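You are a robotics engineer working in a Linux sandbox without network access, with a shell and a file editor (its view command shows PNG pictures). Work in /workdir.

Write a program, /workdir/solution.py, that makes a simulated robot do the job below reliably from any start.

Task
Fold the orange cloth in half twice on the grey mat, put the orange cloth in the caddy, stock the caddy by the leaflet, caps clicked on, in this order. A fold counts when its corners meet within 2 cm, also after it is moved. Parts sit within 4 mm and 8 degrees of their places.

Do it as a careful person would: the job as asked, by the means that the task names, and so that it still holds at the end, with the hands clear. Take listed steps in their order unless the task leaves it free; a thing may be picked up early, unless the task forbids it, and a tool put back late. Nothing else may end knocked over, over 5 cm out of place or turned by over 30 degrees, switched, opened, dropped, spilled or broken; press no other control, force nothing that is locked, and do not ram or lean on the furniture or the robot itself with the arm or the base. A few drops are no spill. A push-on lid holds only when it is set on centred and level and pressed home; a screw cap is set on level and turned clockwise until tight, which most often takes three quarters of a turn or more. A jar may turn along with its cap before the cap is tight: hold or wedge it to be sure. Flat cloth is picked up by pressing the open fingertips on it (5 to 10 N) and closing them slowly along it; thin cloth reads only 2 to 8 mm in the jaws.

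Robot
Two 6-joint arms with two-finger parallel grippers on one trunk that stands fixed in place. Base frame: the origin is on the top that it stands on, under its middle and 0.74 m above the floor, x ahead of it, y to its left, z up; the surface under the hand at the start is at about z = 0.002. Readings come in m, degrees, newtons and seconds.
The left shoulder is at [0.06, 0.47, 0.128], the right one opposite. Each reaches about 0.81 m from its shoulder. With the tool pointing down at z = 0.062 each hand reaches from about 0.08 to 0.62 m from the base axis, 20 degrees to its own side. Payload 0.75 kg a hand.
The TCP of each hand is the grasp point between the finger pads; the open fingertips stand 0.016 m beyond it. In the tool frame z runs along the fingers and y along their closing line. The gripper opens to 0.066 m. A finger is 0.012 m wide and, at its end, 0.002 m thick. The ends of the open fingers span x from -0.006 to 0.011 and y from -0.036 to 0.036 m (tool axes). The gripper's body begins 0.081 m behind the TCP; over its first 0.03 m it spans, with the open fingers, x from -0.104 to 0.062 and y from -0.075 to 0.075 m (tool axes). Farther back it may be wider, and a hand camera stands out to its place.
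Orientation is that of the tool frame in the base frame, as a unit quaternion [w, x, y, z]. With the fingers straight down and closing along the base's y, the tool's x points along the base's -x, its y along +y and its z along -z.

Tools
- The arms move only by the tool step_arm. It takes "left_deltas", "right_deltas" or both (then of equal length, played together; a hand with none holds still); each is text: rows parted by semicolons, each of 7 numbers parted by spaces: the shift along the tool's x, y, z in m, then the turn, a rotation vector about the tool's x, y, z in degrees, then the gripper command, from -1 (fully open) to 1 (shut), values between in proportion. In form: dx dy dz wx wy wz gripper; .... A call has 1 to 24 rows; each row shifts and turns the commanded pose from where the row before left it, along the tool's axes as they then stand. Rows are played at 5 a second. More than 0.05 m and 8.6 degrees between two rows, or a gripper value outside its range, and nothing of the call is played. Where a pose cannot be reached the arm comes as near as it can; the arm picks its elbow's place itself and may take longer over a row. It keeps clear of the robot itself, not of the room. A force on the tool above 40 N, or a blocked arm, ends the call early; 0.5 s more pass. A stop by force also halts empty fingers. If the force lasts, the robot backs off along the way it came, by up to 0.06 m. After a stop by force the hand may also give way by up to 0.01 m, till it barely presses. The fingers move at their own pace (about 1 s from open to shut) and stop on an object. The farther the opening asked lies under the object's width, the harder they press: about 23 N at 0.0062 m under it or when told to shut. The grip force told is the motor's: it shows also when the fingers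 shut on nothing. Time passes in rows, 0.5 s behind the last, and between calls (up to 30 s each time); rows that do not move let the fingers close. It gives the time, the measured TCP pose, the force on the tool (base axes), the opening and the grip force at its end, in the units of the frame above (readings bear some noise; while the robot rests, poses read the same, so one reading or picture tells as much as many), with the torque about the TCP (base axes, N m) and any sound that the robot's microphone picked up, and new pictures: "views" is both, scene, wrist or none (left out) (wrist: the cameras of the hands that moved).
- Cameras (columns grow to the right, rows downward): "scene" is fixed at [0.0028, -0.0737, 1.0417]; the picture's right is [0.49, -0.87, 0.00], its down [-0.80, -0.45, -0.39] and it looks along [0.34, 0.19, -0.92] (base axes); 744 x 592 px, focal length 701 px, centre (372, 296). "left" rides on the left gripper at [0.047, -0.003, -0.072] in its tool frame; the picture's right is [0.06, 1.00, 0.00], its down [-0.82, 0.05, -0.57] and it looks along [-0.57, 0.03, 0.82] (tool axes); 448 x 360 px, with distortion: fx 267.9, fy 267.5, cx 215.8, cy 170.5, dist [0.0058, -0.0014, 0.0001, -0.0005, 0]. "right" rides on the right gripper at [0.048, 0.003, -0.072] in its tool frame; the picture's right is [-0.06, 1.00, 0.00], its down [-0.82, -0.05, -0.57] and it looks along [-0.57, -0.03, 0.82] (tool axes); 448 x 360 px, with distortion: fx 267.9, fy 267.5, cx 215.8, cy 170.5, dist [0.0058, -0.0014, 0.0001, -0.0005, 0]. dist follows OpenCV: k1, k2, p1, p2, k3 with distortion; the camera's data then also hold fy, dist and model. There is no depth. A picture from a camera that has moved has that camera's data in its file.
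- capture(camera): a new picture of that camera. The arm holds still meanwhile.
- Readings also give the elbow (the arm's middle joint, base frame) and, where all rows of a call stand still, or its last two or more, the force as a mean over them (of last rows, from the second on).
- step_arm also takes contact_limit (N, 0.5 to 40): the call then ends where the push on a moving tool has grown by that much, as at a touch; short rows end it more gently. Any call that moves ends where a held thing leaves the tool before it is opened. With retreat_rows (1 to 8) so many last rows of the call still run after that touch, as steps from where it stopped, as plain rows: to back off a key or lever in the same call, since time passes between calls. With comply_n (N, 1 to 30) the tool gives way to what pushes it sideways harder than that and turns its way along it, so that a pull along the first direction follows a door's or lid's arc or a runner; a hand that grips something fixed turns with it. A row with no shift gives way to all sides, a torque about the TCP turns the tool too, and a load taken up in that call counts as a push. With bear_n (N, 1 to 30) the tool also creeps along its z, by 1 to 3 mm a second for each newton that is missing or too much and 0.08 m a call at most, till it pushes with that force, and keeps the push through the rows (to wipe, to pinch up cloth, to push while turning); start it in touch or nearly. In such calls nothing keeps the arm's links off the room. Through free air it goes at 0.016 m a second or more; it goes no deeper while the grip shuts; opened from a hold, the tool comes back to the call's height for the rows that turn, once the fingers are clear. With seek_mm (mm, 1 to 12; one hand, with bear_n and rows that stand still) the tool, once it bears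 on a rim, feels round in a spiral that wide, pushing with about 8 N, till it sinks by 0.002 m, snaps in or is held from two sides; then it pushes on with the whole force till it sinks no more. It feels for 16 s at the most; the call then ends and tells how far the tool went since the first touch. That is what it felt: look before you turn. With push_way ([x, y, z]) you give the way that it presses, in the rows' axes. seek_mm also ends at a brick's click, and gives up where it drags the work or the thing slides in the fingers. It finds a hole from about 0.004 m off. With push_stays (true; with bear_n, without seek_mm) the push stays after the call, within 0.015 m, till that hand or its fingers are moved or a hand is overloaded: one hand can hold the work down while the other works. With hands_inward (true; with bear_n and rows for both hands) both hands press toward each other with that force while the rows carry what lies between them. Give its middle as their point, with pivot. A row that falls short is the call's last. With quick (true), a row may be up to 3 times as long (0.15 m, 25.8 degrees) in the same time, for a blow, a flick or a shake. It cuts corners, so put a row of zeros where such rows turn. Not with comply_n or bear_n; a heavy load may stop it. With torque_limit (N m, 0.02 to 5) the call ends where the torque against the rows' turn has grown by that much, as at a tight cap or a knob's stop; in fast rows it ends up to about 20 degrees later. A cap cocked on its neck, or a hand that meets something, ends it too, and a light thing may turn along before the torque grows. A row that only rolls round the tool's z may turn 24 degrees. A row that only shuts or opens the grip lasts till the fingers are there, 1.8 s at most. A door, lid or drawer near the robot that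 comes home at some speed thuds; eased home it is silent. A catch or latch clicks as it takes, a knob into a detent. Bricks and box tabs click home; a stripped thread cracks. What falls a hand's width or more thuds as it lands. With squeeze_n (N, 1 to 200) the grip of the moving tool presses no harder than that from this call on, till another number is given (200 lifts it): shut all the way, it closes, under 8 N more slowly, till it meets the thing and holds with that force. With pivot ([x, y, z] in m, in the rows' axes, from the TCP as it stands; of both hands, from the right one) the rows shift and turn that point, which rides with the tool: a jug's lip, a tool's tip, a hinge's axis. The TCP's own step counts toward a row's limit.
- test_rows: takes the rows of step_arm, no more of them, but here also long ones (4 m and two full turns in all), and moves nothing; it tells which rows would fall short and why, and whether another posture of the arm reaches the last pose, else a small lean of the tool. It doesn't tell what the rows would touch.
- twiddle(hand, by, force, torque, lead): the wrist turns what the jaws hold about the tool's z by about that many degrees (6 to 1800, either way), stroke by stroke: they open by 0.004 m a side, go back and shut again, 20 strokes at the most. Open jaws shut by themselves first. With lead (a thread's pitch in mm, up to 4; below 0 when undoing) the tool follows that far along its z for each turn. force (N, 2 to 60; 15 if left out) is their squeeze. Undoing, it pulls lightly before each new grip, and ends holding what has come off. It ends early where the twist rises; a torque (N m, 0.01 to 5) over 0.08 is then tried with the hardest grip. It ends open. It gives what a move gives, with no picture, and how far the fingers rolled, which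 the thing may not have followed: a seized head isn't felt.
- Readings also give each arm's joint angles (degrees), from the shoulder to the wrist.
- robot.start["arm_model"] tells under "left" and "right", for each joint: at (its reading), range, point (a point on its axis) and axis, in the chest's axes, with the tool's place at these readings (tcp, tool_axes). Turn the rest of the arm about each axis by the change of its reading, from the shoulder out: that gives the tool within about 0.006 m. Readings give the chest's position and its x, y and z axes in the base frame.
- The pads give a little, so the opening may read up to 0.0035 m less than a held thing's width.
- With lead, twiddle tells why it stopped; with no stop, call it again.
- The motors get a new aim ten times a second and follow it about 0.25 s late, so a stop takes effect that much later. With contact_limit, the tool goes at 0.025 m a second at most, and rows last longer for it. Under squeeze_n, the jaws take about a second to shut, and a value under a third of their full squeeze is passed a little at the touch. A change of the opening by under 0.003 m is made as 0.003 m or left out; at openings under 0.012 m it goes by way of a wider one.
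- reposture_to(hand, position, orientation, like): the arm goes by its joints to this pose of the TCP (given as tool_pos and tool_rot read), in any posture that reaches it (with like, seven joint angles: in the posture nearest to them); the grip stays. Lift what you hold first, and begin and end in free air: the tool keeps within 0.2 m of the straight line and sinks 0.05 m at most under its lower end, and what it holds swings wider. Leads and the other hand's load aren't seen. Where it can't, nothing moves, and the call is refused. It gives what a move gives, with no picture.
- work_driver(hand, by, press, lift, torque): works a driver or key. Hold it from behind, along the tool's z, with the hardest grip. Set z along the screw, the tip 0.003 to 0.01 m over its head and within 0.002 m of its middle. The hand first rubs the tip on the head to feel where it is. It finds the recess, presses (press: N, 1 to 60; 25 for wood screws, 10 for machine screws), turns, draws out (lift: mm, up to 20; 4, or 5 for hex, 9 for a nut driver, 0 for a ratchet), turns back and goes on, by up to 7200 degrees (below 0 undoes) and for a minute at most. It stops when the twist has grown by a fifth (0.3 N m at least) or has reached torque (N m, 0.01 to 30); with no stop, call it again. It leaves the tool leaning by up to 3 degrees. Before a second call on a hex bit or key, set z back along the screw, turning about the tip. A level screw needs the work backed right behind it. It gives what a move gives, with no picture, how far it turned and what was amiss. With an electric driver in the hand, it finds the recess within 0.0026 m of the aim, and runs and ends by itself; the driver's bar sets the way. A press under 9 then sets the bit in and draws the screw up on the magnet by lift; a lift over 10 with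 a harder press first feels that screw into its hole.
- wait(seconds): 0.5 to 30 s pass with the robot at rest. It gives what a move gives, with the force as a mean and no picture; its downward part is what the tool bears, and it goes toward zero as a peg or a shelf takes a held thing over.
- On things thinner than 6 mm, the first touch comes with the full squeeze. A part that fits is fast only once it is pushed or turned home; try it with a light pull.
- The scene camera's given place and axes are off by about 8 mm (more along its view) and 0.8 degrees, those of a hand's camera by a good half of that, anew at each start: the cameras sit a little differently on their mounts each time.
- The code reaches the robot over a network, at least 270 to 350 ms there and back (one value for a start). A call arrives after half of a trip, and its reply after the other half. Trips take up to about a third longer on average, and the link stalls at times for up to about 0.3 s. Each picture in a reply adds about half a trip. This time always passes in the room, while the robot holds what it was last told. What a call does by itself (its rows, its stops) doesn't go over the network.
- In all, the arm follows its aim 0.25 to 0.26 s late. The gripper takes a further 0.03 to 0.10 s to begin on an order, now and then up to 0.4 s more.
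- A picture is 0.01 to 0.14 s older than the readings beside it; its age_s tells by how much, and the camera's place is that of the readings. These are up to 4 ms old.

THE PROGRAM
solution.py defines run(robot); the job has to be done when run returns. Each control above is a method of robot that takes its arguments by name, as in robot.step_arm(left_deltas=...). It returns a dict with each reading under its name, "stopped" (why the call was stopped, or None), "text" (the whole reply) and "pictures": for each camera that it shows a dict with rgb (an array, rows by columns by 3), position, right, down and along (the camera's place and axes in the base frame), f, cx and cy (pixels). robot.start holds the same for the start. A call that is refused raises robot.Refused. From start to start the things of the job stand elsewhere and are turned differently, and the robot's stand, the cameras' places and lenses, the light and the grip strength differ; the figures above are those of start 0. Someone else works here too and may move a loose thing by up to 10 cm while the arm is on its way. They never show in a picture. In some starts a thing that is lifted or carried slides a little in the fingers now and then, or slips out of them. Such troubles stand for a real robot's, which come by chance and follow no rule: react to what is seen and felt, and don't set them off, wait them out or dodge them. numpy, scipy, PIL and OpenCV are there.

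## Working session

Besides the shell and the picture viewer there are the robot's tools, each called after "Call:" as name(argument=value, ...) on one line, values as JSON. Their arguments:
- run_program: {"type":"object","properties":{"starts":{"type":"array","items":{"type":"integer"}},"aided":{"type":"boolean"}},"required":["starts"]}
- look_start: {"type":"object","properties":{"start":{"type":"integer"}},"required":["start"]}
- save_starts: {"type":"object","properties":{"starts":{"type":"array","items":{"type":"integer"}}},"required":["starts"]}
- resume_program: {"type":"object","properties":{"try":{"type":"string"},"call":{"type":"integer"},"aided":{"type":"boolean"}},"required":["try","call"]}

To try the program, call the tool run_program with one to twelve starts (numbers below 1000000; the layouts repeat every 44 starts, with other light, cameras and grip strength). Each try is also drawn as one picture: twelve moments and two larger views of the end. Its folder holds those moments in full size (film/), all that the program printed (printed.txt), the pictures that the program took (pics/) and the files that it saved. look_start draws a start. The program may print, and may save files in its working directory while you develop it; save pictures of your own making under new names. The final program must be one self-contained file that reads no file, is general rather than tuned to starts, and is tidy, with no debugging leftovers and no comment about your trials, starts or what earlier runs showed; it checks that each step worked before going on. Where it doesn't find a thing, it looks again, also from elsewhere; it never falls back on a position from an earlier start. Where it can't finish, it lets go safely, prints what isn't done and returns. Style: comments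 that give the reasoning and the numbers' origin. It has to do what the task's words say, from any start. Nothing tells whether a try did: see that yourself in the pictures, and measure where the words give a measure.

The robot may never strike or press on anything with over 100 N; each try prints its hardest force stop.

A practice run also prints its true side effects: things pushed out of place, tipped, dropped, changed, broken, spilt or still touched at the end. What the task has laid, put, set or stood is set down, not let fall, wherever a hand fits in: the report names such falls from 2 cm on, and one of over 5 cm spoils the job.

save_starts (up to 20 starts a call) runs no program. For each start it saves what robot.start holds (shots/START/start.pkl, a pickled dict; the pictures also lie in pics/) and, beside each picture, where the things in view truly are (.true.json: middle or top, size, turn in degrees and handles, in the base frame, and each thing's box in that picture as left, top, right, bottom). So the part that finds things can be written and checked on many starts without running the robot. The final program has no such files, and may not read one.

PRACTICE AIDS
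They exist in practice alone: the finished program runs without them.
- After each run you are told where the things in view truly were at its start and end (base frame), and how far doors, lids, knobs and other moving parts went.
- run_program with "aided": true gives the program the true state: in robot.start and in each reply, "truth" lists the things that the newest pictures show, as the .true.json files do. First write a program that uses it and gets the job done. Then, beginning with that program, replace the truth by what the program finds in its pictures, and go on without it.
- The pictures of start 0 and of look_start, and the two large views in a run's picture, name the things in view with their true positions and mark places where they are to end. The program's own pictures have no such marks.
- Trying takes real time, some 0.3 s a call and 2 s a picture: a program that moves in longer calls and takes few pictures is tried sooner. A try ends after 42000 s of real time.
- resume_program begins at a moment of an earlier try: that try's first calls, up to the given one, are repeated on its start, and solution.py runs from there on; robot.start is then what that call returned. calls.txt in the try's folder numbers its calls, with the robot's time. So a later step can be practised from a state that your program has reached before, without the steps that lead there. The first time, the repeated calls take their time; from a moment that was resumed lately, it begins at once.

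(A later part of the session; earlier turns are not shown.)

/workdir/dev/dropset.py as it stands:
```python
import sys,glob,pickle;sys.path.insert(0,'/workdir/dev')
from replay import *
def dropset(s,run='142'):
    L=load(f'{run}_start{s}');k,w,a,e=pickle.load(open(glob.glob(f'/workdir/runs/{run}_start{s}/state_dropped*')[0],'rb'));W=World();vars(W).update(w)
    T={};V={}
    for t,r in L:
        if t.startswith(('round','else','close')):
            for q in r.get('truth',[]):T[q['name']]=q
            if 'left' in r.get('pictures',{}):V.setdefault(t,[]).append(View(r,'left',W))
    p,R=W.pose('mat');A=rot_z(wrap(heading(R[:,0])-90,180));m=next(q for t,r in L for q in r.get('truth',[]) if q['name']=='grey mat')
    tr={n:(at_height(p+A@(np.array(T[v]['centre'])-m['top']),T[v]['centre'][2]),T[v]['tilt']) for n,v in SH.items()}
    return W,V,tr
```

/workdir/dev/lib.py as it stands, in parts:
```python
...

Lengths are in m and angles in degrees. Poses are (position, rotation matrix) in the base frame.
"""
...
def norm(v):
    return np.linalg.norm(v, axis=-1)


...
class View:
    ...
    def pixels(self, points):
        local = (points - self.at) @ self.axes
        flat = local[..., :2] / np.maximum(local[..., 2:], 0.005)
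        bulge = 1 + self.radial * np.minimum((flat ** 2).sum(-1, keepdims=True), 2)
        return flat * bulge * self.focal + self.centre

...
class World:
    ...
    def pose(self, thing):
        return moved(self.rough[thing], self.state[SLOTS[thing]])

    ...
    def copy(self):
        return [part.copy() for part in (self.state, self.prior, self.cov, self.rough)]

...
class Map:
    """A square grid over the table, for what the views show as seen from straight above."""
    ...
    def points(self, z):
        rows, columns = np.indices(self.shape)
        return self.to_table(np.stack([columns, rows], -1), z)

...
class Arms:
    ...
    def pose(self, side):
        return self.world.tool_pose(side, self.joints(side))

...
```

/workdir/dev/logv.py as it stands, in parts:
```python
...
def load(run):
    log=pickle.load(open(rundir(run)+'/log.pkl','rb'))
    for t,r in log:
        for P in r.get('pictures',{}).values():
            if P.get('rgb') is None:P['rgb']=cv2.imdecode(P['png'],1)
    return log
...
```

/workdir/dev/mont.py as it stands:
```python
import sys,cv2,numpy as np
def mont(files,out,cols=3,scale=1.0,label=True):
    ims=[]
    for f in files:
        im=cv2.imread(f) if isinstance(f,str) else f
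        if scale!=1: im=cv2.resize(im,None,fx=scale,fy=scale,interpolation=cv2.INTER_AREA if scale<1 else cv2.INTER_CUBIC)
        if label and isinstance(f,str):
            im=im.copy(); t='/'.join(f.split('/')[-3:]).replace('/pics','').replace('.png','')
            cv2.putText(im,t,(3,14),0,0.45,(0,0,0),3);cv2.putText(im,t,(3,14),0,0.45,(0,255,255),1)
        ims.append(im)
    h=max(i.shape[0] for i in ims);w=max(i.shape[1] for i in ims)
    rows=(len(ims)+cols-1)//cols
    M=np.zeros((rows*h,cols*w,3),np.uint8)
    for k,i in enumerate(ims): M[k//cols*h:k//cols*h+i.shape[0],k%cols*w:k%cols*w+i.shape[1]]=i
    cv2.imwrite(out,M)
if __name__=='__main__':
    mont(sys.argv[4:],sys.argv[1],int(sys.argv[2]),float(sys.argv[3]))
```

Call:
run_program(starts=[88,93,96,99], aided=true)

```text
start 88: the program ran to its end; ended at 2481 s after 1171 calls; force stops 8, the hardest at 55 N; side effects: none; picture: runs/143_start88/film.png
truly, at the start (base frame, m): orange cloth middle [0.381, -0.173, 0.019], its own corners [[0.276, -0.209, 0.003], [0.348, -0.218, 0.003], [0.462, -0.253, 0.005], [0.412, -0.032, 0.004]], 42% lying open; grey mat top [0.375, -0.195, 0.002], turned -90.0 degrees; caddy top [0.446, 0.15, 0.004], turned -90.0 degrees; white spray bottle middle [0.246, 0.084, 0.048], turned -31.0 degrees; red air blower middle [0.496, 0.309, 0.059], turned -15.0 degrees; yellow swab tube middle [0.184, 0.092, 0.039], turned -4.0 degrees; green putty pot middle [0.306, 0.296, 0.022], turned 154.0 degrees; blue bottle cap middle [0.372, 0.416, 0.015], turned -125.0 degrees; black tube cap middle [0.277, 0.429, 0.009], turned 158.0 degrees; green pot lid middle [0.203, 0.375, 0.008], turned 68.0 degrees; teal cleaning caddy middle [0.415,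 0.15, 0.017], turned -90.0 degrees; leaflet middle [0.644, 0.235, 0.133], turned -90.0 degrees
truly, at the end (base frame, m): orange cloth middle [0.381, -0.173, 0.019], its own corners [[0.276, -0.209, 0.003], [0.348, -0.218, 0.003], [0.462, -0.253, 0.005], [0.412, -0.032, 0.004]], 42% lying open; grey mat top [0.375, -0.195, 0.002], turned -90.0 degrees; caddy top [0.445, 0.15, 0.004], turned -90.0 degrees; white spray bottle middle [0.319, 0.221, 0.052], turned -78.0 degrees; red air blower middle [0.318, 0.17, 0.063], turned -168.0 degrees; yellow swab tube middle [0.319, 0.122, 0.043], turned -111.0 degrees; green putty pot middle [0.318, 0.08, 0.026], turned 171.0 degrees; blue bottle cap middle [0.296, 0.551, 0.012], turned 48.0 degrees; black tube cap middle [0.403, 0.39, 0.013], turned -101.0 degrees; green pot lid middle [0.318, 0.08, 0.048], turned 89.0 degrees; yellow data lead middle [0.33, -0.503, 0.002]; red data lead middle [0.233, -0.503, 0.002]; yellow data plug middle [0.306, -0.595, 0.004], turned 90.0 degrees; blue data lead middle [0.427, -0.503, 0.002]; yellow data plug middle [0.354, -0.595, 0.004], turned 90.0 degrees; blue data plug middle [0.403, -0.595, 0.004], turned 90.0 degrees
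the blue cap is not in its place
the black cap is not in its place

start 93: the program ran to its end; ended at 2910 s after 934 calls; force stops 25, the hardest at 69 N; side effects: none; picture: runs/143_start93/film.png
truly, at the start (base frame, m): orange cloth middle [0.409, -0.186, 0.019], its own corners [[0.304, -0.223, 0.003], [0.385, -0.245, 0.003], [0.477, -0.261, 0.003], [0.405, -0.045, 0.004]], 36% lying open; grey mat top [0.375, -0.195, 0.002], turned -90.0 degrees; caddy top [0.446, 0.15, 0.004], turned -90.0 degrees; white spray bottle middle [0.244, 0.242, 0.048], turned 36.0 degrees; red air blower middle [0.126, 0.255, 0.059], turned 9.0 degrees; yellow swab tube middle [0.368, 0.372, 0.039], turned 106.0 degrees; green putty pot middle [0.124, -0.021, 0.022], turned -134.0 degrees; blue bottle cap middle [0.388, 0.309, 0.015], turned 91.0 degrees; black tube cap middle [0.239, 0.339, 0.009], turned 135.0 degrees; green pot lid middle [0.335, 0.313, 0.008], turned 176.0 degrees; teal cleaning caddy middle [0.415, 0.15, 0.017], turned -90.0 degrees; leaflet middle [0.644, 0.235, 0.133], turned -90.0 degrees
truly, at the end (base frame, m): orange cloth middle [0.409, -0.186, 0.019], its own corners [[0.304, -0.223, 0.003], [0.385, -0.245, 0.003], [0.477, -0.261, 0.003], [0.405, -0.045, 0.004]], 36% lying open; grey mat top [0.375, -0.195, 0.002], turned -90.0 degrees; caddy top [0.439, 0.156, 0.004], turned -90.0 degrees; white spray bottle middle [0.255, 0.533, 0.048], turned 98.0 degrees; red air blower middle [0.312, 0.175, 0.063], turned -29.0 degrees; yellow swab tube middle [0.313, 0.125, 0.043], turned -30.0 degrees; green putty pot middle [0.314, 0.085, 0.026], turned -175.0 degrees; blue bottle cap middle [0.393, 0.596, 0.012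], turned 111.0 degrees; black tube cap middle [0.284, 0.4, 0.013], turned 151.0 degrees; green pot lid middle [0.314, 0.085, 0.048], turned 145.0 degrees; yellow data lead middle [0.33, -0.503, 0.002]; red data lead middle [0.233, -0.503, 0.002]; yellow data plug middle [0.306, -0.595, 0.004], turned 90.0 degrees; red data plug middle [0.257, -0.595, 0.004], turned 90.0 degrees; blue data lead middle [0.427, -0.503, 0.002]; yellow data plug middle [0.354, -0.595, 0.004], turned 90.0 degrees
the bottle is not in its place
the blue cap is not in its place
the black cap is not in its place

start 96: the program ran to its end; ended at 2145 s after 701 calls; force stops 0; side effects: none; picture: runs/143_start96/film.png
truly, at the start (base frame, m): orange cloth middle [0.424, -0.127, 0.02], its own corners [[0.327, -0.078, 0.004], [0.379, -0.15, 0.003], [0.483, -0.235, 0.007], [0.49, -0.014, 0.004]], 37% lying open; grey mat top [0.375, -0.095, 0.002], turned -90.0 degrees; caddy top [0.446, 0.25, 0.004], turned -90.0 degrees; white spray bottle middle [0.117, 0.15, 0.048], turned 85.0 degrees; red air blower middle [0.337, 0.418, 0.059], turned -103.0 degrees; yellow swab tube middle [0.229, 0.344, 0.039], turned -78.0 degrees; green putty pot middle [0.199, 0.255, 0.022], turned 10.0 degrees; blue bottle cap middle [0.461, 0.497, 0.015], turned -143.0 degrees; black tube cap middle [0.469, 0.409, 0.009], turned 55.0 degrees; green pot lid middle [0.038, 0.28, 0.008], turned 52.0 degrees; blue data plug middle [0.403, -0.495, 0.004], turned 90.0 degrees; yellow data plug middle [0.354, -0.495, 0.004], turned 90.0 degrees; blue data plug middle [0.451, -0.495, 0.004], turned 90.0 degrees; blue data lead middle [0.427, -0.403, 0.002]; yellow data plug middle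 [0.306, -0.495, 0.004], turned 90.0 degrees; yellow data lead middle [0.33, -0.403, 0.002]
truly, at the end (base frame, m): orange cloth middle [0.424, -0.127, 0.02], its own corners [[0.327, -0.078, 0.004], [0.379, -0.15, 0.003], [0.483, -0.235, 0.007], [0.49, -0.014, 0.004]], 37% lying open; grey mat top [0.375, -0.095, 0.002], turned -90.0 degrees; caddy top [0.447, 0.249, 0.004], turned -90.0 degrees; white spray bottle middle [0.323, 0.32, 0.052], turned 158.0 degrees; red air blower middle [0.185, 0.445, 0.023], turned -9.0 degrees; yellow swab tube middle [0.322, 0.221, 0.043], turned -99.0 degrees; green putty pot middle [0.323, 0.178, 0.026], turned 5.0 degrees; blue bottle cap middle [0.323, 0.32, 0.091], turned 138.0 degrees; black tube cap middle [0.418, 0.509, 0.013], turned 5.0 degrees; green pot lid middle [0.323, 0.178, 0.048], turned -42.0 degrees; red data plug middle [0.257, -0.495, 0.004], turned 90.0 degrees; yellow data plug middle [0.306, -0.495, 0.004], turned 90.0 degrees; red data lead middle [0.233, -0.403, 0.002]; yellow data lead middle [0.33, -0.403, 0.002]; red data plug middle [0.209, -0.495, 0.004], turned 90.0 degrees; yellow data plug middle [0.354, -0.495, 0.004], turned 90.0 degrees
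the blower is not in its place
the black cap is not in its place

start 99: the program ran to its end; ended at 2113 s after 676 calls; force stops 11, the hardest at 64 N; side effects: none; picture: runs/143_start99/film.png
truly, at the start (base frame, m): orange cloth middle [0.409, -0.131, 0.02], its own corners [[0.308, -0.095, 0.003], [0.364, -0.155, 0.003], [0.497, -0.216, 0.004], [0.466, -0.018, 0.004]], 35% lying open; grey mat top [0.375, -0.145, 0.002], turned -90.0 degrees; white spray bottle middle [0.214, 0.332, 0.048], turned -147.0 degrees; red air blower middle [0.145, 0.156, 0.059], turned -89.0 degrees; yellow swab tube middle [0.223, 0.4, 0.039], turned -37.0 degrees; green putty pot middle [0.228, 0.173, 0.022], turned 97.0 degrees; blue bottle cap middle [0.42, 0.369, 0.015], turned -100.0 degrees; black tube cap middle [0.226, 0.266, 0.009], turned -104.0 degrees; green pot lid middle [0.219, 0.099, 0.008], turned 111.0 degrees; teal cleaning caddy middle [0.415, 0.2, 0.017], turned -90.0 degrees; leaflet middle [0.644, 0.285, 0.133], turned -90.0 degrees
truly, at the end (base frame, m): orange cloth middle [0.409, -0.131, 0.02], its own corners [[0.308, -0.095, 0.003], [0.364, -0.155, 0.003], [0.497, -0.216, 0.004], [0.466, -0.018, 0.004]], 35% lying open; grey mat top [0.375, -0.145, 0.002], turned -90.0 degrees; caddy top [0.446, 0.2, 0.004], turned -90.0 degrees; white spray bottle middle [0.321, 0.271, 0.052], turned 169.0 degrees; red air blower middle [0.32, 0.22, 0.063], turned -149.0 degrees; yellow swab tube middle [0.321, 0.17, 0.043], turned -65.0 degrees; green putty pot middle [0.32, 0.13, 0.026], turned 136.0 degrees; blue bottle cap middle [0.321, 0.271, 0.091], turned -152.0 degrees; black tube cap middle [0.218, 0.252, 0.013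], turned -37.0 degrees; green pot lid middle [0.32, 0.13, 0.048], turned -117.0 degrees; yellow data lead middle [0.33, -0.453, 0.002]; red data lead middle [0.233, -0.453, 0.002]; yellow data plug middle [0.306, -0.545, 0.004], turned 90.0 degrees; red data plug middle [0.257, -0.545, 0.004], turned 90.0 degrees; yellow data plug middle [0.354, -0.545, 0.004], turned 90.0 degrees; blue data lead middle [0.427, -0.453, 0.002]
the black cap is not in its place
```

```bash
cd /workdir; for s in 88 93 96 99; do echo == $s; grep -E "^(stand|fallen|## (RESULT|TROUBLE))" runs/143_start$s/dbg.txt | sed -E "s/array\(//g; s/\{'name.*'centre': (\[[^]]*\]).*'tilt': ([0-9]+).*/T \1 \2/; s/ +/ /g" | cut -c1-150 | head -42; done
```

```text
== 88
fallen bottle [[0.2585, 0.099 , 0. ])] 0.3 [-0. 0. 1.] T [0.264, 0.099, 0.048] 0
## RESULT bottle [-0.8 -2. 0. ] 0 caddy [0.414, 0.15] -90.0
fallen blue cap [[0.2866, 0.4699, 0. ])] 0.45 [ 0. -0. 1.] T [0.293, 0.466, 0.015] 180
stand blue cap 3 30 0 48 [0.33 0.52 0. ] 135
fallen blue cap [[0.2905, 0.5576, 0. ])] 0.43 [ 0.7212 -0.6923 -0.0243] T [0.299, 0.554, 0.012] 90
stand blue cap 2 136 0 48 [0.29 0.56 0. ] 135
fallen blue cap [[0.29 , 0.5548, 0. ])] 0.34 [ 0.7554 -0.6553 -0.0018] T [0.297, 0.552, 0.012] 90
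stand blue cap 2 139 0 48 [0.29 0.56 0. ] 135
fallen blue cap [[0.2889, 0.5536, 0. ])] 0.17 [ 0.7457 -0.6662 0.0092] T [0.296, 0.551, 0.012] 90
stand blue cap 2 138 0 48 [0.29 0.56 0. ] 135
fallen blue cap [[0.2888, 0.5536, 0. ])] 0.08 [ 0.7432 -0.6691 0.0043] T [0.296, 0.551, 0.012] 90
stand blue cap 2 138 0 48 [0.29 0.56 0. ] 135
## TROUBLE the blue cap is not in its place
fallen blower [[0.5123, 0.3209, 0. ])] 0.44 [0.9562 0.2291 0.1821] T [0.538, 0.322, 0.047] 59
stand blower 2 -166 0 48 [0.41 0.48 0. ] 90
fallen blower [[0.4118, 0.4432, 0. ])] 0.77 [-0.0373 -0.9989 0.0267] T [0.417, 0.434, 0.023] 90
stand blower 2 87 0 48 [0.41 0.48 0. ] 90
fallen blower [[0.41, 0.48, 0. ])] 0.6 [-0. 0. 1.] T [0.418, 0.476, 0.059] 0
## RESULT blower [-0.8 -1. 0. ] 0 caddy [0.414, 0.15] -90.0
fallen tube [[0.1856, 0.0877, 0. ])] 0.53 [ 0.0924 -0.9957 0.0049] T [0.191, 0.062, 0.013] 90
stand tube 2 95 0 48 [0.05 0.16 0. ] 0
fallen tube [[0.05, 0.16, 0. ])] 0.57 [-0. -0. 1.] T [0.057, 0.16, 0.039] 0
## RESULT tube [ 0.2 -1. 0. ] 0 caddy [0.414, 0.151] -90.0
fallen black cap [[0.3962, 0.4133, 0. ])] 0.3 [-0. 0. 1.] T [0.4, 0.411, 0.013] 90
fallen black cap [[0.3969, 0.3994, 0. ])] 0.36 [-0. 0. 1.] T [0.401, 0.396, 0.013] 90
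fallen black cap [[0.3967, 0.4062, 0. ])] 0.35 [-0. 0. 1.] T [0.402, 0.402, 0.013] 90
fallen black cap [[0.3985, 0.4047, 0. ])] 0.38 [-0. 0. 1.] T [0.403, 0.401, 0.013] 90
fallen black cap [[0.3982, 0.4039, 0. ])] 0.39 [-0. 0. 1.] T [0.403, 0.4, 0.013] 90
## TROUBLE the black cap is not in its place
fallen pot [[0.293 , 0.3221, 0. ])] 0.66 [-0. 0. 1.] T [0.299, 0.32, 0.022] 0
fallen pot [[0.3587, 0.2996, 0. ])] 0.7 [-0. 0. 1.] T [0.364, 0.297, 0.022] 0
## RESULT pot [-0.8 -1. 0. ] 0 caddy [0.414, 0.15] -90.0
fallen lid [[0.2916, 0.3307, 0. ])] 0.49 [-0. 0. 1.] T [0.297, 0.327, 0.008] 180
stand lid 3 0 0 48 [0.25 0.36 0. ] 45
fallen lid [[0.25, 0.36, 0. ])] 0.57 [ 0. -0. 1.] T [0.258, 0.356, 0.008] 0
## RESULT lid [-0.8 -2. 0. ] 0 caddy [0.414, 0.15] -90.0
== 93
fallen bottle [[0.1875, 0.2222, 0. ])] 0.35 [-0.9903 -0.1372 -0.022 ] T [0.175, 0.223, 0.016] 90
stand bottle 2 7 0 48 [0.25 0.52 0. ] 90
fallen bottle [[0.25, 0.52, 0. ])] 0.02 [0. 0. 1.] T [0.255, 0.533, 0.048] 0
fallen bottle [[0.2945, 0.5317, 0. ])] 0.0 [-0.6803 0.7326 0.0208] T [0.255, 0.533, 0.048] 0
fallen bottle [[0.3104, 0.5327, 0. ])] 0.0 [ 0. -0. 1.] T [0.255, 0.533, 0.048] 0
fallen bottle [[0.3085, 0.5326, 0. ])] 0.0 [ 0. -0. 1.] T [0.255, 0.533, 0.048] 0
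fallen bottle [[0.2599, 0.5391, 0. ])] 0.07 [ 0. -0. 1.] T [0.255, 0.533, 0.048] 0
## TROUBLE the bottle is not in its place
fallen blue cap [[0.4127, 0.3357, 0. ])] 0.44 [-0.5039 -0.8622 -0.0518] T [0.407, 0.339, 0.012] 90
stand blue cap 2 -120 -30 -38 [0.41 0.52 0. ] 135
fallen blue cap [[0.4011, 0.5853, 0. ])] 0.65 [-0.9817 -0.1884 -0.0294] T [0.391, 0.586, 0.012] 90
stand blue cap 2 10 0 48 [0.41 0.56 0. ] 135
fallen blue cap [[0.41, 0.56, 0. ])] 0.04 [-0.3022 0.9532 0.0081] T [0.413, 0.581, 0.012] 90
fallen blue cap [[0.4219, 0.5777, 0. ])] 0.74 [ 0.3662 -0.9294 0.0459] T [0.413, 0.581, 0.012] 90
stand blue cap 2 111 0 48 [0.41 0.56 0. ] 135
fallen blue cap [[0.41, 0.56, 0. ])] 0 None T [0.39, 0.589, 0.012] 90
fallen blue cap [[0.3956, 0.5827, 0. ])] 0.71 [ 0.624 -0.7814 -0.0027] T [0.39, 0.589, 0.012] 90
stand blue cap 2 128 0 48 [0.41 0.56 0. ] 135
fallen blue cap [[0.41, 0.56, 0. ])] 0 None T [0.38, 0.593, 0.015] 0
fallen blue cap [[0.3906, 0.5927, 0. ])] 0.79 [-0. 0. 1.] T [0.38, 0.593, 0.015] 0
## TROUBLE the blue cap is not in its place
fallen blower [[0.209 , 0.1398, 0. ])] 0.74 [ 0.3364 -0.9415 0.021 ] T [0.199, 0.121, 0.023] 90
stand blower 2 -70 0 -38 [0.13 0.16 0. ] 180
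fallen blower [[0.13, 0.16, 0. ])] 0.64 [-0. 0. 1.] T [0.129, 0.16, 0.059] 0
## RESULT blower [ 0.3 -2. 0. ] 0 caddy [0.408, 0.156] -90.0
fallen tube [[0.4528, 0.3915, 0. ])] 0.64 [ 0.8088 -0.5877 -0.021 ] T [0.466, 0.38, 0.013] 90
stand tube 2 143 0 48 [0.37 0.44 0. ] 45
fallen tube [[0.37, 0.44, 0. ])] 0.54 [-0. -0. 1.] T [0.365, 0.443, 0.039] 0
## RESULT tube [ 2.2 -1. 0. ] 0 caddy [0.408, 0.156] -90.0
fallen black cap [[0.3028, 0.3797, 0. ])] 0.25 [-0.8909 0.4542 -0.0084] T [0.296, 0.383, 0.009] 180
stand black cap 2 -27 0 48 [0.29 0.4 0. ] 45
fallen black cap [[0.29, 0.4 , 0. ])] 0.12 [-0.8522 0.5227 0.0222] T [0.283, 0.399, 0.013] 90
stand black cap 2 -31 0 48 [0.29 0.4 0. ] 45
fallen black cap [[0.4246, 0.5314, 0. ]), [0.2116, 0.8344, 0. ])] 0.03 [-0.0959 -0.9933 -0.0644] T [0.284, 0.4, 0.013] 90
fallen black cap [[-0.0104, -0.0393, 0. ]), [0.4003, 0.5902, 0. ])] 0.12 [-0.222 0.9544 0.1998] T [0.284, 0.4, 0.013] 90
stand black cap 2 -76 0 48 [0.05 0.16 0. ] 0
fallen black cap [[0.1063, 0.3831, 0. ]), [0.3999, 0.5905, 0. ])] 0.08 [-0.7908 -0.6121 -0.0056] T [0.284, 0.4, 0.013] 90
fallen black cap [[0.2905, 0.3996, 0. ]), [0.4006, 0.59 , 0. ])] 0.07 [-0.8867 0.4598 -0.0484] T [0.284, 0.4, 0.013] 90
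## TROUBLE the black cap is not in its place
fallen pot [[0.1333, 0.0401, 0. ])] 0.59 [0. 0. 1.] T [0.133, 0.045, 0.022] 0
fallen pot [[0.1265, 0.0463, 0. ])] 0.59 [0. 0. 1.] T [0.127, 0.051, 0.022] 0
## RESULT pot [ 0.3 -1. 0. ] 0 caddy [0.408, 0.156] -90.0
== 96
fallen bottle [[0.1038, 0.163 , 0. ]), [-0.1174, 0.0429, 0. ])] 0.32 [-0. 0. 1.] T [0.108, 0.161, 0.048] 0
## RESULT bottle [ 1.3 -1. 0. ] 0 caddy [0.415, 0.25] -90.0
fallen blue cap [[0.4058, 0.3799, 0. ])] 0.58 [ 0.5774 -0.8163 -0.0182] T [0.408, 0.378, 0.012] 90
stand blue cap 2 -54 10 -38 [0.41 0.56 0. ] 135
fallen blue cap [[0.41, 0.56, 0. ])] 0.69 [-0. 0. 1.] T [0.408, 0.562, 0.015] 180
stand blue cap 3 0 0 48 [0.41 0.56 0. ] 135
fallen blue cap [[0.41, 0.56, 0. ])] 0.73 [-0. 0. 1.] T [0.418, 0.552, 0.015] 0
## RESULT blue cap [1.3 1. 0. ] 0 caddy [0.416, 0.25] -90.0
fallen blower [[0.1936, 0.449 , 0. ])] 0.63 [-0.1713 -0.985 0.0214] T [0.185, 0.445, 0.023] 90
stand blower 2 80 -30 48 [0.25 0.56 0. ] 135
fallen blower [[0.1922, 0.4498, 0. ])] 0.64 [-0.1657 -0.986 0.0193] T [0.185, 0.445, 0.023] 90
stand blower 2 80 -30 48 [0.25 0.56 0. ] 135
fallen blower [[0.1907, 0.4836, 0. ])] 0.68 [-0.1604 -0.9864 0.0367] T [0.185, 0.445, 0.023] 90
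stand blower 2 80 -30 48 [0.25 0.56 0. ] 135
fallen blower [[0.1905, 0.4838, 0. ])] 0.67 [-0.1671 -0.9852 0.0374] T [0.185, 0.445, 0.023] 90
stand blower 2 80 -30 48 [0.25 0.56 0. ] 135
fallen blower [[0.1934, 0.4489, 0. ])] 0.64 [-0.1708 -0.985 0.0259] T [0.185, 0.445, 0.023] 90
stand blower 2 80 -30 48 [0.25 0.56 0. ] 135
## TROUBLE the blower is not in its place
fallen tube [[0.213 , 0.3437, 0. ])] 0.22 [-0.9904 -0.1377 0.0109] T [0.189, 0.338, 0.013] 90
stand tube 2 -172 0 -38 [0.33 0.52 0. ] 135
fallen tube [[0.33, 0.52, 0. ])] 0.6 [-0. 0. 1.] T [0.338, 0.516, 0.039] 0
fallen tube [[0.3784, 0.526 , 0. ])] 0.46 [ 0.9892 0.1458 -0.0124] T [0.408, 0.526, 0.013] 90
stand tube 2 8 0 -38 [0.41 0.56 0. ] 90
fallen tube [[0.41, 0.56, 0. ])] 0.71 [0. 0. 1.] T [0.416, 0.558, 0.039] 0
## RESULT tube [-0.8 0. 0. ] 0 caddy [0.416, 0.249] -90.0
fallen black cap [[0.5041, 0.4473, 0. ])] 0.46 [-0.8923 -0.4497 -0.0393] T [0.506, 0.441, 0.013] 90
stand black cap 2 -153 0 -38 [0.41 0.52 0. ] 90
fallen black cap [[0.41, 0.52, 0. ])] 0.24 [ 0.7473 0.6645 -0.0047] T [0.418, 0.51, 0.009] 180
stand black cap 2 -138 0 48 [0.41 0.52 0. ] 90
fallen black cap [[0.41, 0.52, 0. ])] 0.22 [-0.977 -0.2124 -0.0197] T [0.417, 0.511, 0.013] 90
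stand black cap 2 12 0 48 [0.41 0.52 0. ] 90
fallen black cap [[ 0.3527, -0.068 , 0. ]), [0.3032, 0.6989, 0. ])] 0.1 [-0. -0. 1.] T [0.414, 0.509, 0.013] 90
fallen black cap [[0.4101, 0.5127, 0. ])] 0.12 [-0.2964 0.955 -0.0074] T [0.414, 0.509, 0.013] 90
stand black cap 2 -72 0 48 [0.41 0.52 0. ] 90
fallen black cap [[0.41, 0.52, 0. ])] 0.26 [0.7398 0.6728 0.0061] T [0.414, 0.517, 0.009] 180
stand black cap 2 -137 0 48 [0.41 0.52 0. ] 90
fallen black cap [[0.41, 0.52, 0. ])] 0.22 [-0.9735 -0.2276 -0.0232] T [0.416, 0.51, 0.013] 90
stand black cap 2 13 0 48 [0.41 0.52 0. ] 90
fallen black cap [[ 0.3525, -0.0696, 0. ]), [0.3035, 0.6991, 0. ])] 0.1 [-0. -0. 1.] T [0.416, 0.51, 0.013] 90
fallen black cap [[0.4119, 0.5141, 0. ])] 0.11 [-0.2383 0.9712 -0.0022] T [0.416, 0.51, 0.013] 90
stand black cap 2 -76 0 48 [0.41 0.52 0. ] 90
== 99
fallen bottle [[0.1714, 0.3492, 0. ])] 0.6 [-0.7307 0.6826 0.0017] T [0.173, 0.352, 0.016] 90
stand bottle 2 -43 -30 48 [0.29 0.52 0. ] 135
fallen bottle [[0.3092, 0.5556, 0. ])] 0.24 [ 0.3267 -0.945 -0.0139] T [0.317, 0.546, 0.016] 90
stand bottle 2 109 0 48 [0.33 0.56 0. ] 90
fallen bottle [[0.33, 0.56, 0. ])] 0.0 [ 0.0386 -0.9992 -0.0054] T [0.352, 0.624, 0.016] 90
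fallen bottle [[0.3458, 0.6239, 0. ])] 0.17 [-0.0389 0.9992 0.0132] T [0.352, 0.624, 0.016] 90
stand bottle 2 -87 0 48 [0.33 0.56 0. ] 90
fallen bottle [[0.33, 0.56, 0. ])] 0.0 [-0.028 -0.996 0.085] T [0.346, 0.624, 0.016] 90
fallen bottle [[0.3447, 0.6131, 0. ])] 0.1 [-0.1231 -0.9908 0.0556] T [0.346, 0.624, 0.016] 90
stand bottle 2 82 0 48 [0.33 0.56 0. ] 90
fallen bottle [[0.33, 0.56, 0. ])] 0.0 [-0.9995 -0.0203 -0.0245] T [0.346, 0.49, 0.016] 90
fallen bottle [[0.3409, 0.4844, 0. ])] 0.59 [ 0.0248 0.9997 -0.0016] T [0.346, 0.49, 0.016] 90
stand bottle 2 -91 0 48 [0.33 0.52 0. ] 135
fallen bottle [[0.33, 0.52, 0. ])] 0.56 [-0. 0. 1.] T [0.345, 0.511, 0.048] 0
## RESULT bottle [-0.8 0. 0. ] 0 caddy [0.415, 0.2] -90.0
fallen blue cap [[0.4656, 0.4258, 0. ])] 0.65 [-0. -0. 1.] T [0.469, 0.425, 0.015] 180
stand blue cap 3 0 0 48 [0.41 0.48 0. ] 90
fallen blue cap [[0.41, 0.48, 0. ])] 0.75 [0. 0. 1.] T [0.416, 0.478, 0.015] 0
## RESULT blue cap [0.3 0. 0. ] 0 caddy [0.415, 0.2] -90.0
fallen blower [[0.1298, 0.2719, 0. ])] 0.7 [-0.3566 0.9336 0.0356] T [0.105, 0.274, 0.023] 90
stand blower 2 -69 0 48 [0.05 0.24 0. ] 180
fallen blower [[0.05, 0.24, 0. ])] 0.7 [-0. 0. 1.] T [0.054, 0.238, 0.059] 0
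## RESULT blower [-0.7 -1. 0. ] 0 caddy [0.415, 0.2] -90.0
fallen tube [[0.3 , 0.4714, 0. ])] 0.26 [ 0.7136 -0.7001 -0.0248] T [0.284, 0.49, 0.013] 90
stand tube 2 135 0 48 [0.29 0.52 0. ] 90
fallen tube [[0.29, 0.52, 0. ])] 0.11 [ 0.155 -0.9878 0.0156] T [0.311, 0.49, 0.013] 90
stand tube 2 98 0 48 [0.29 0.52 0. ] 90
fallen tube [[0.29, 0.52, 0. ])] 0.39 [-0. 0. 1.] T [0.306, 0.511, 0.039] 180
## RESULT tube [1.2 1. 0. ] 180 caddy [0.415, 0.2] -90.0
fallen black cap [[0.2318, 0.2683, 0. ]), [0.5379, 0.0556, 0. ])] 0.2 [-0.7438 0.6679 0.0248] T [0.238, 0.27, 0.013] 90
stand black cap 2 -41 20 48 [0.13 0.24 0. ] 225
fallen black cap [[-0.0166, -0.0416, 0. ]), [0.5379, 0.0554, 0. ])] 0.19 [-0.242 0.959 0.1477] T [0.226, 0.269, 0.013] 90
stand black cap 2 -75 0 48 [0.05 0.2 0. ] 180
fallen black cap [[0.5395, 0.0512, 0. ])] 0.08 [-0.015 0.9998 -0.0112] T [0.226, 0.269, 0.013] 90
stand black cap 2 90 -30 -38 [0.41 0.48 0. ] 90
fallen black cap [[-0.0157, -0.0409, 0. ]), [0.5375, 0.0558, 0. ])] 0.09 [-0.3256 0.9327 0.1549] T [0.226, 0.269, 0.013] 90
stand black cap 2 -70 0 48 [0.05 0.2 0. ] 180
fallen black cap [[0.2192, 0.2678, 0. ]), [0.5383, 0.0556, 0. ])] 0.08 [-0.7974 0.6034 0.0065] T [0.226, 0.269, 0.013] 90
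stand black cap 2 142 0 -38 [0.13 0.24 0. ] 225
## TROUBLE the black cap is not in its place
fallen pot [[0.2765, 0.1654, 0. ])] 0.05 [0. 0. 1.] T [0.268, 0.17, 0.026] 53
fallen pot [[0.2724, 0.1665, 0. ])] 0.1 [ 0.9114 -0.4039 0.079 ] T [0.268, 0.17, 0.026] 53
```

```bash
cd /workdir && for s in 88 93 99; do echo == $s; grep -E "stopped|^stand" runs/143_start$s/dbg.txt | grep -B1 stopped | sed -E "s/ +/ /g; s/\['stopped in row ([0-9]+) \(left hand\):/r\1/; s/op .*\} //" | cut -c1-175 | head -16; done; python - <<'E'
import sys;sys.path.insert(0,'dev')
from logv import *
import cv2
ims=[cv2.imread(sorted(glob.glob(f'runs/143_start{s}/film/*'))[-1]) for s in (93,99)]
print([i.shape for i in ims], glob.glob('runs/143_start93/film/*')[:20])
mont(ims,'dev/v/a.png',2,1)
E
```

```text
== 88
stand blue cap 3 30 0 48 [0.33 0.52 0. ] 135
 96 288 l n18 [0.3414 0.516 0.0419] e [12.3 -5.5 18.4 16.5 14.3 0.4] F [-2.2, -0.1, 0.9] op 0.0234 28.8 r16 the force on the tool passed its limit at 55 N (the readings are fr
 97 289 l n5 [0.3481 0.5171 0.05 ] e [18.1 -4.1 34.9 14.7 11.4 1.9] F [-1.4, -0.2, 0.3] op 0.0234 29.0 r3 the force on the tool passed its limit at 51 N (the readings are from
 99 292 l n17 [0.3525 0.5194 0.054 ] e [ 11.2 9. 46.3 -45.8 -52. 1.3] F [-0.4, 0.6, 7.0] op 0.036 0.1 r2 the force on the tool passed its limit at 55 N (the readings are from 
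stand blue cap 2 136 0 48 [0.29 0.56 0. ] 135
114 343 l n11 [0.2986 0.5611 0.0276] e [ 6.2 2.7 20.6 0.6 -1.6 0.3] F [1.2, -0.3, 2.3] ["stopped in row 9 (left hand): the force on the tool changed by as much as was asked; t
stand blue cap 2 139 0 48 [0.29 0.56 0. ] 135
130 396 l n10 [0.2994 0.5584 0.027 ] e [ 8.7 2. 19.9 1. -2.2 -0.1] F [2.7, 1.5, 1.9] ["stopped in row 9 (left hand): the force on the tool changed by as much as was asked; the
stand blue cap 2 138 0 48 [0.29 0.56 0. ] 135
146 448 l n11 [0.2962 0.5594 0.0268] e [ 6.8 4.2 19.7 1.1 -1.8 0.4] F [-0.1, 0.5, 0.6] ["stopped in row 10 (left hand): the force on the tool changed by as much as was asked; 
stand blue cap 2 138 0 48 [0.29 0.56 0. ] 135
162 501 l n11 [0.2965 0.5573 0.0273] e [ 7.1 2.4 20.2 0.6 -1.9 0.2] F [1.1, -0.2, 2.5] ["stopped in row 9 (left hand): the force on the tool changed by as much as was asked; t
--
stand tube 2 95 0 48 [0.05 0.16 0. ] 0
346 992 l n3 [0.3141 0.1246 0.0727] e [ 7.5 -11.2 31.2 -3.4 -2.8 -0.1] F [-2.2, 3.0, 2.4] op 0.0208 28.9 r3 the force on the tool passed its limit at 40 N (the readings are fr
at 33 [-0.9 -0.5 -4.4] 2.4 stopped in r 0
== 93
stand bottle 2 7 0 48 [0.25 0.52 0. ] 90
 71 249 l n20 [0.2583 0.5243 0.0634] e [ 7.7 4.9 12.1 12.7 -1.5 1.3] F [3.0, 3.6, 1.3] op 0.0295 33.0 r20 the force on the tool passed its limit at 55 N (the readings are from
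 72 250 l n4 [0.2612 0.5224 0.0698] e [10.5 3.5 22.9 10.2 -1.5 2.2] F [1.0, 0.8, 2.2] op 0.0294 32.8 r3 the force on the tool passed its limit at 48 N (the readings are from a
stand blue cap 2 -120 -30 -38 [0.41 0.52 0. ] 135
200 767 l n8 [0.4185 0.5218 0.0769] e [ 6. 3.4 39. 0.2 -1. 2.8] F [-1.2, -0.4, 0.3] op 0.0227 32.7 r8 the force on the tool passed its limit at 69 N (the readings are from aft
201 768 l n6 [0.4213 0.526 0.0776] e [ 8.5 7.3 59.6 0.4 -1.4 4.7] F [-3.0, -1.1, -0.3] op 0.0227 33.2 r3 the force on the tool passed its limit at 55 N (the readings are from 
203 771 l n11 [0.4256 0.5304 0.0805] e [13.1 10.6 72.5 5.6 3.2 6.6] F [-1.6, -0.8, 1.1] op 0.0357 0.1 r3 the force on the tool passed its limit at 62 N (the readings are from 
stand blue cap 2 10 0 48 [0.41 0.56 0. ] 135
236 877 l n18 [0.4222 0.5536 0.0501] e [12.3 -7.5 26.1 15.2 11. 0.4] F [-1.0, -0.5, 0.0] op 0.023 33.3 r17 the force on the tool passed its limit at 49 N (the readings are fro
237 878 l n5 [0.4314 0.555 0.0632] e [20.2 -5.6 44.8 11.8 7. 3. ] F [-0.3, 1.0, 1.9] op 0.023 32.9 r3 the force on the tool passed its limit at 49 N (the readings are from aft
stand blue cap 2 111 0 48 [0.41 0.56 0. ] 135
273 998 l n18 [0.4104 0.5602 0.0282] e [ 2.6 -2.2 5.4 20.3 19.3 -0.4] F [-3.1, -0.7, 0.3] op 0.0227 32.8 r15 the force on the tool passed its limit at 40 N (the readings are f
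274 999 l n6 [0.4243 0.5559 0.0496] e [14.3 -5.3 32. 15.1 11.4 1.9] F [-2.5, -0.2, 0.4] op 0.0227 32.8 r4 the force on the tool passed its limit at 62 N (the readings are from
stand blue cap 2 128 0 48 [0.41 0.56 0. ] 135
310 1121 l n18 [0.4234 0.5547 0.0514] e [13.5 -6.2 27.4 14.5 10.9 0.5] F [-0.5, -0.8, 0.6] op 0.0228 33.2 r17 the force on the tool passed its limit at 49 N (the readings are 
311 1122 l n5 [0.4309 0.5553 0.0639] e [19.7 -5.1 45.4 11.5 6.8 2.5] F [-1.6, -0.6, -0.3] op 0.0228 32.7 r3 the force on the tool passed its limit at 49 N (the readings are fr
== 99
stand bottle 2 -43 -30 48 [0.29 0.52 0. ] 135
 65 232 l n19 [0.2823 0.5066 0.1733] e [ -8.7 -11.5 132.1 5.1 -0.6 -9.3] F [-2.2, -1.5, -1.4] op 0.0 26.1 ['heard: thud', 'stopped in row 13 (left hand): the held thing left t
 66 236 l n14 [0.2944 0.5175 0.0595] e [ 2.3 -0.7 37.8 1.5 -0.9 -1. ] F [1.4, -0.4, -4.0] op 0.0 25.2 r13 the force on the tool passed its limit at 40 N (the readings are from
## LOST bottle pick stopped in row 13 (left hand): the force on the tool passed its limit at 40 N (the readings are from after the stop); the commanded pose is now the measure
stand bottle 2 109 0 48 [0.33 0.56 0. ] 90
 97 353 l n20 [0.3422 0.558 0.0722] e [11.6 -0.5 20.2 8.5 -1.1 2. ] F [3.8, 0.7, 5.3] op 0.0295 33.1 r20 the force on the tool passed its limit at 48 N (the readings are from 
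 98 355 l n4 [0.3426 0.5575 0.0769] e [11.8 -0.6 29.4 6.7 -2. 1.9] F [0.0, 0.5, 1.6] op 0.0295 33.2 r4 the force on the tool passed its limit at 52 N (the readings are from af
stand bottle 2 -87 0 48 [0.33 0.56 0. ] 90
138 512 l n20 [0.3419 0.56 0.0731] e [11.3 1.6 21. 8.1 -1. 2.2] F [2.8, 2.0, 4.3] op 0.0295 33.4 r20 the force on the tool passed its limit at 51 N (the readings are from afte
139 514 l n4 [0.3416 0.56 0.076 ] e [10.9 1.8 28.6 7.1 -2.1 1.8] F [0.6, 0.8, 2.1] op 0.0295 32.8 r4 the force on the tool passed its limit at 57 N (the readings are from afte
stand bottle 2 82 0 48 [0.33 0.56 0. ] 90
177 658 l n20 [0.3413 0.5575 0.0744] e [10.6 -0.7 22.2 7.5 -0.7 2.8] F [1.5, 0.5, 4.9] op 0.0295 33.2 r20 the force on the tool passed its limit at 54 N (the readings are from
178 660 l n4 [0.3411 0.5571 0.0774] e [10.4 -0.9 29.9 6.6 -1.4 2.4] F [0.1, 0.1, 0.6] op 0.0295 32.6 r4 the force on the tool passed its limit at 52 N (the readings are from a
--
stand tube 2 135 0 48 [0.29 0.52 0. ] 90
391 1272 l n20 [0.2999 0.5142 0.0616] e [ 9.5 -4.3 14.6 8.9 0.6 3.2] F [1.2, -1.8, 5.9] op 0.0235 33.1 r20 the force on the tool passed its limit at 60 N (the readings are fro
[(400, 640, 3), (400, 640, 3)] ['runs/143_start93/film/09_2307s.png', 'runs/143_start93/film/07_1894s.png', 'runs/143_start93/film/01_86s.png', 'runs/143_start93/film/03_489s.png', 'runs/143_start93/film/05_1084s.png', 'runs/143_start93/film/11_2910s.png', 'runs/143_start93/film/08_2071s.png', 'runs/143_start93/film/06_1415s.png', 'runs/143_start93/film/00_0s.png', 'runs/143_start93/film/02_260s.png', 'runs/143_start93/film/04_773s.png', 'runs/143_start93/film/10_2561s.png']
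```

View /workdir/runs/143_start93/film.png

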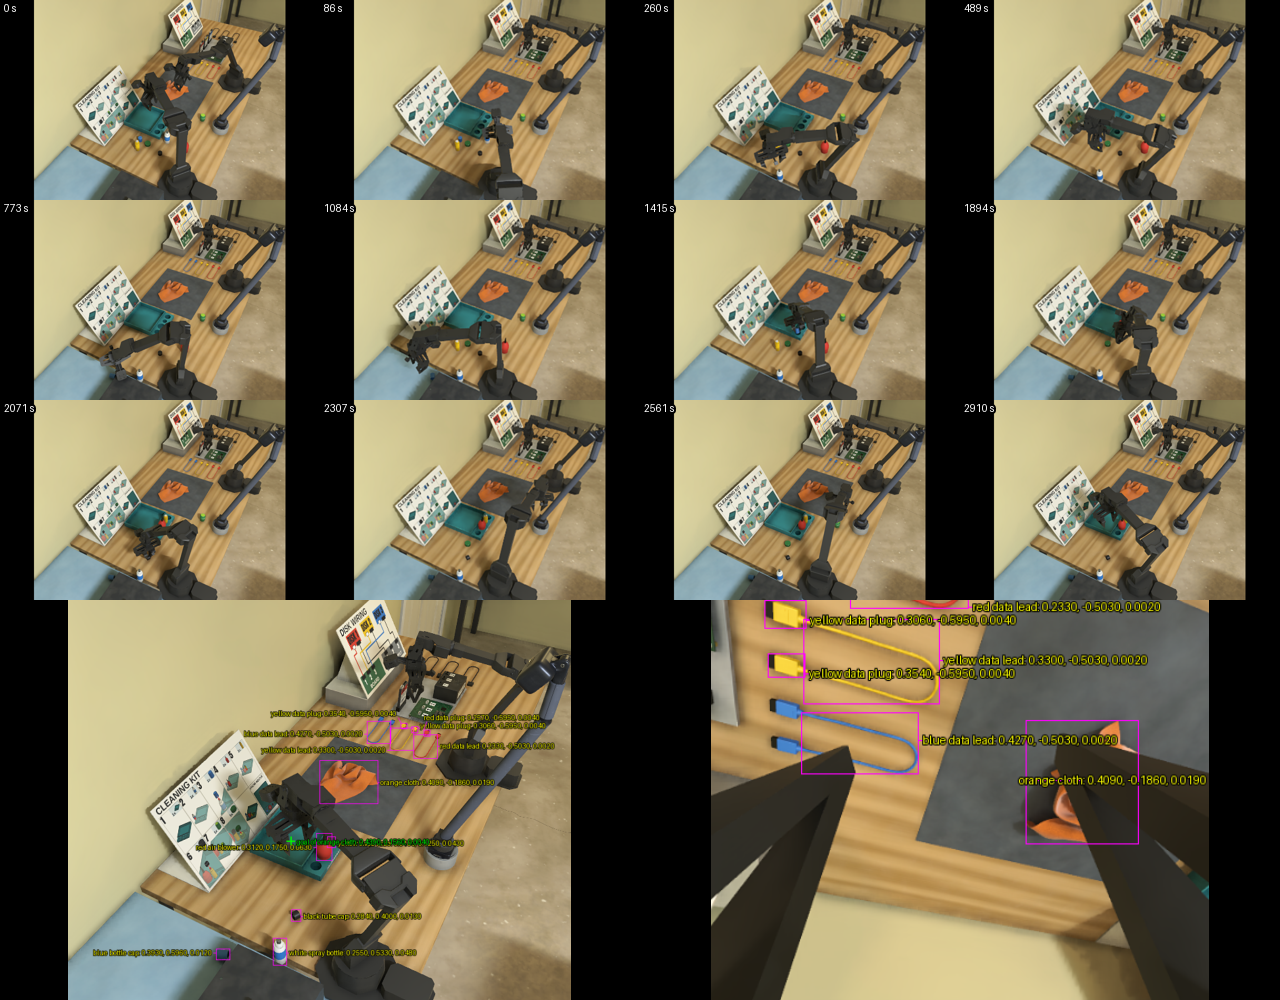

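```bash
cd /workdir && python - <<'E'
import sys;sys.path.insert(0,'dev')
from logv import *
ims=[]
for s,run in ((93,'143'),(99,'143'),(88,'143')):
    L=load(f'{run}_start{s}')
    c=[(i,r) for i,(t,r) in enumerate(L) if 'left' in r.get('pictures',{}) and r['pictures']['left']['position'][1]+.2*r['pictures']['left']['along'][1]>.52]
    seen=[];out=[]
    for i,r in c:
        P=r['pictures']['left'];k=np.r_[P['position'],np.array(P['along'])*.2]
        if all(np.linalg.norm(k-q)>.12 for q in seen):
            seen.append(k);im=P['rgb'][...,::-1].copy();cv2.putText(im,'%d %.2f %.2f h%d'%(s,*P['position'][:2],np.degrees(np.arctan2(-P['right'][0],P['right'][1]))+180),(3,20),0,.7,(0,255,255),2);out.append(im)
    ims+=out[:4]
mont(ims,'dev/v/a.png',4,.75)
E
```

```text
(no output)
```

View /workdir/dev/v/a.png

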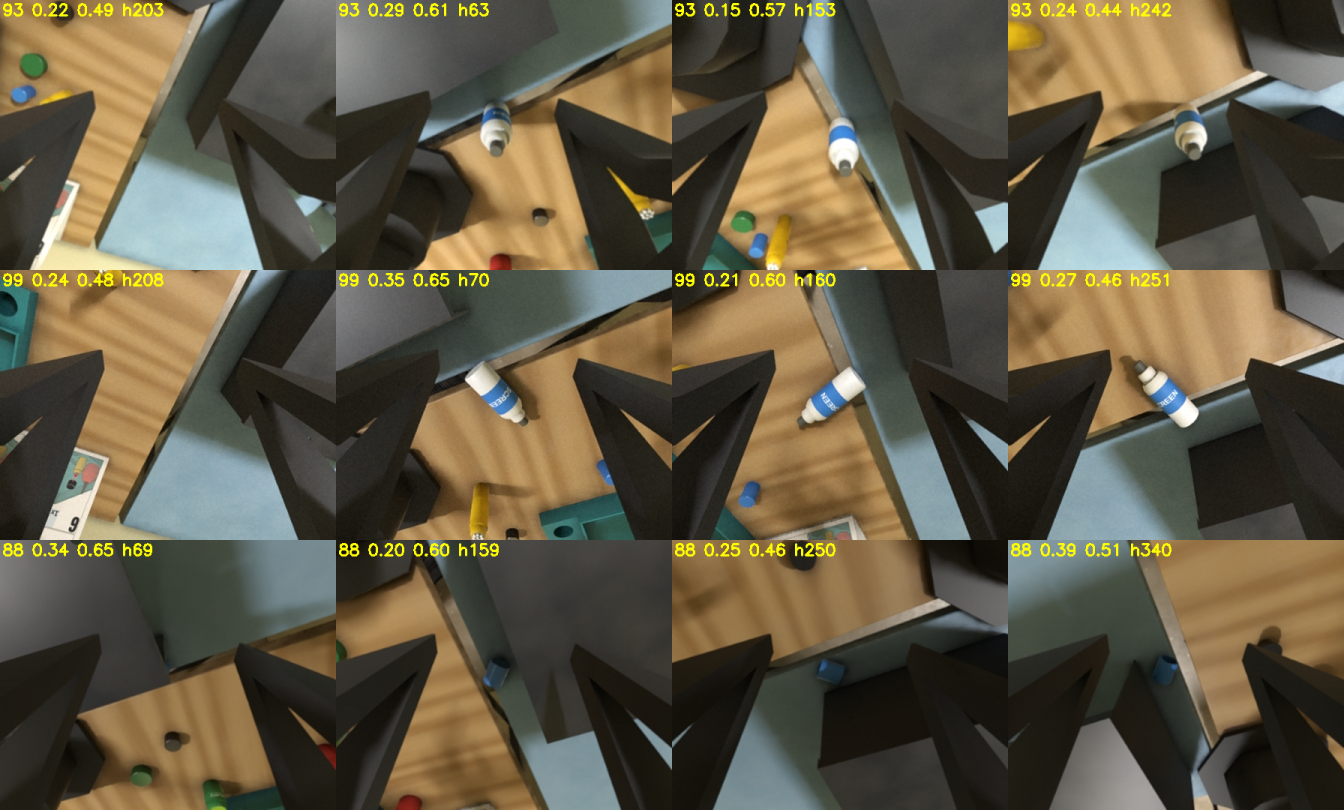

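```bash
cd /workdir && python - <<'E'
import sys;sys.path.insert(0,'dev')
from logv import *
known=('white spray','red air','yellow swab','green p','blue bottle','black tube','orange','teal','caddy','leaflet','data')
for s in (88,93,99,96):
    L=pickle.load(open(f'runs/143_start{s}/log.pkl','rb'));T={}
    for t,r in L:
        for q in r.get('truth',[]):T[q['name']]=q
    print(s,'mat',T['grey mat'].get('top'))
    for n,q in T.items():
        if not any(k in n for k in known) and n!='grey mat' and (q.get('centre') or q.get('top'))[1]>0:print('  ',n,{k:v for k,v in q.items() if k in('centre','size','yaw','top','foot_top_z')})
E
cd dev; python - <<'E'
from dropset import *
# top-down mosaics of the left end
ims=[]
for s in (93,99,96,104):
    W,V,tr=dropset(s);m=W.pose('mat')[0];M=Map((0,m[1]+.5),(.7,m[1]+1.1),.002);P=M.points(0);acc=np.zeros(M.shape+(3,));n=np.zeros(M.shape+(1,))
    v=V['else'][0];px=v.pixels(P).astype(np.float32);im=cv2.remap(np.ascontiguousarray(v.rgb[...,::-1]),px[...,0],px[...,1],cv2.INTER_LINEAR)
    for y in(.6,.7,.8,.9):cv2.line(im,(0,int((y-.5)/.002)),(20,int((y-.5)/.002)),(0,255,255),1);cv2.putText(im,str(y),(22,int((y-.5)/.002)+4),0,.4,(0,255,255),1)
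    cv2.putText(im,'%d cam %s'%(s,(v.at-[0,m[1],0]).round(2)),(3,14),0,.45,(0,255,255),1);ims.append(im)
mont(ims,'v/a.png',4,1)
E
```

```text
88 mat [0.375, -0.195, 0.002]
   black case hood {'centre': [0.212, 0.777, 0.076], 'size': [0.346, 0.236, 0.152], 'yaw': -85.0, 'foot_top_z': [0.0, 0.152]}
93 mat [0.375, -0.195, 0.002]
   black case hood {'centre': [0.209, 0.772, 0.076], 'size': [0.346, 0.236, 0.152], 'yaw': -89.0, 'foot_top_z': [0.0, 0.152]}
99 mat [0.375, -0.145, 0.002]
   black case hood {'centre': [0.217, 0.841, 0.076], 'size': [0.346, 0.236, 0.152], 'yaw': -86.0, 'foot_top_z': [0.0, 0.152]}
96 mat [0.375, -0.095, 0.002]
   black case hood {'centre': [0.205, 0.861, 0.076], 'size': [0.346, 0.236, 0.152], 'yaw': -90.0, 'foot_top_z': [0.0, 0.152]}
```

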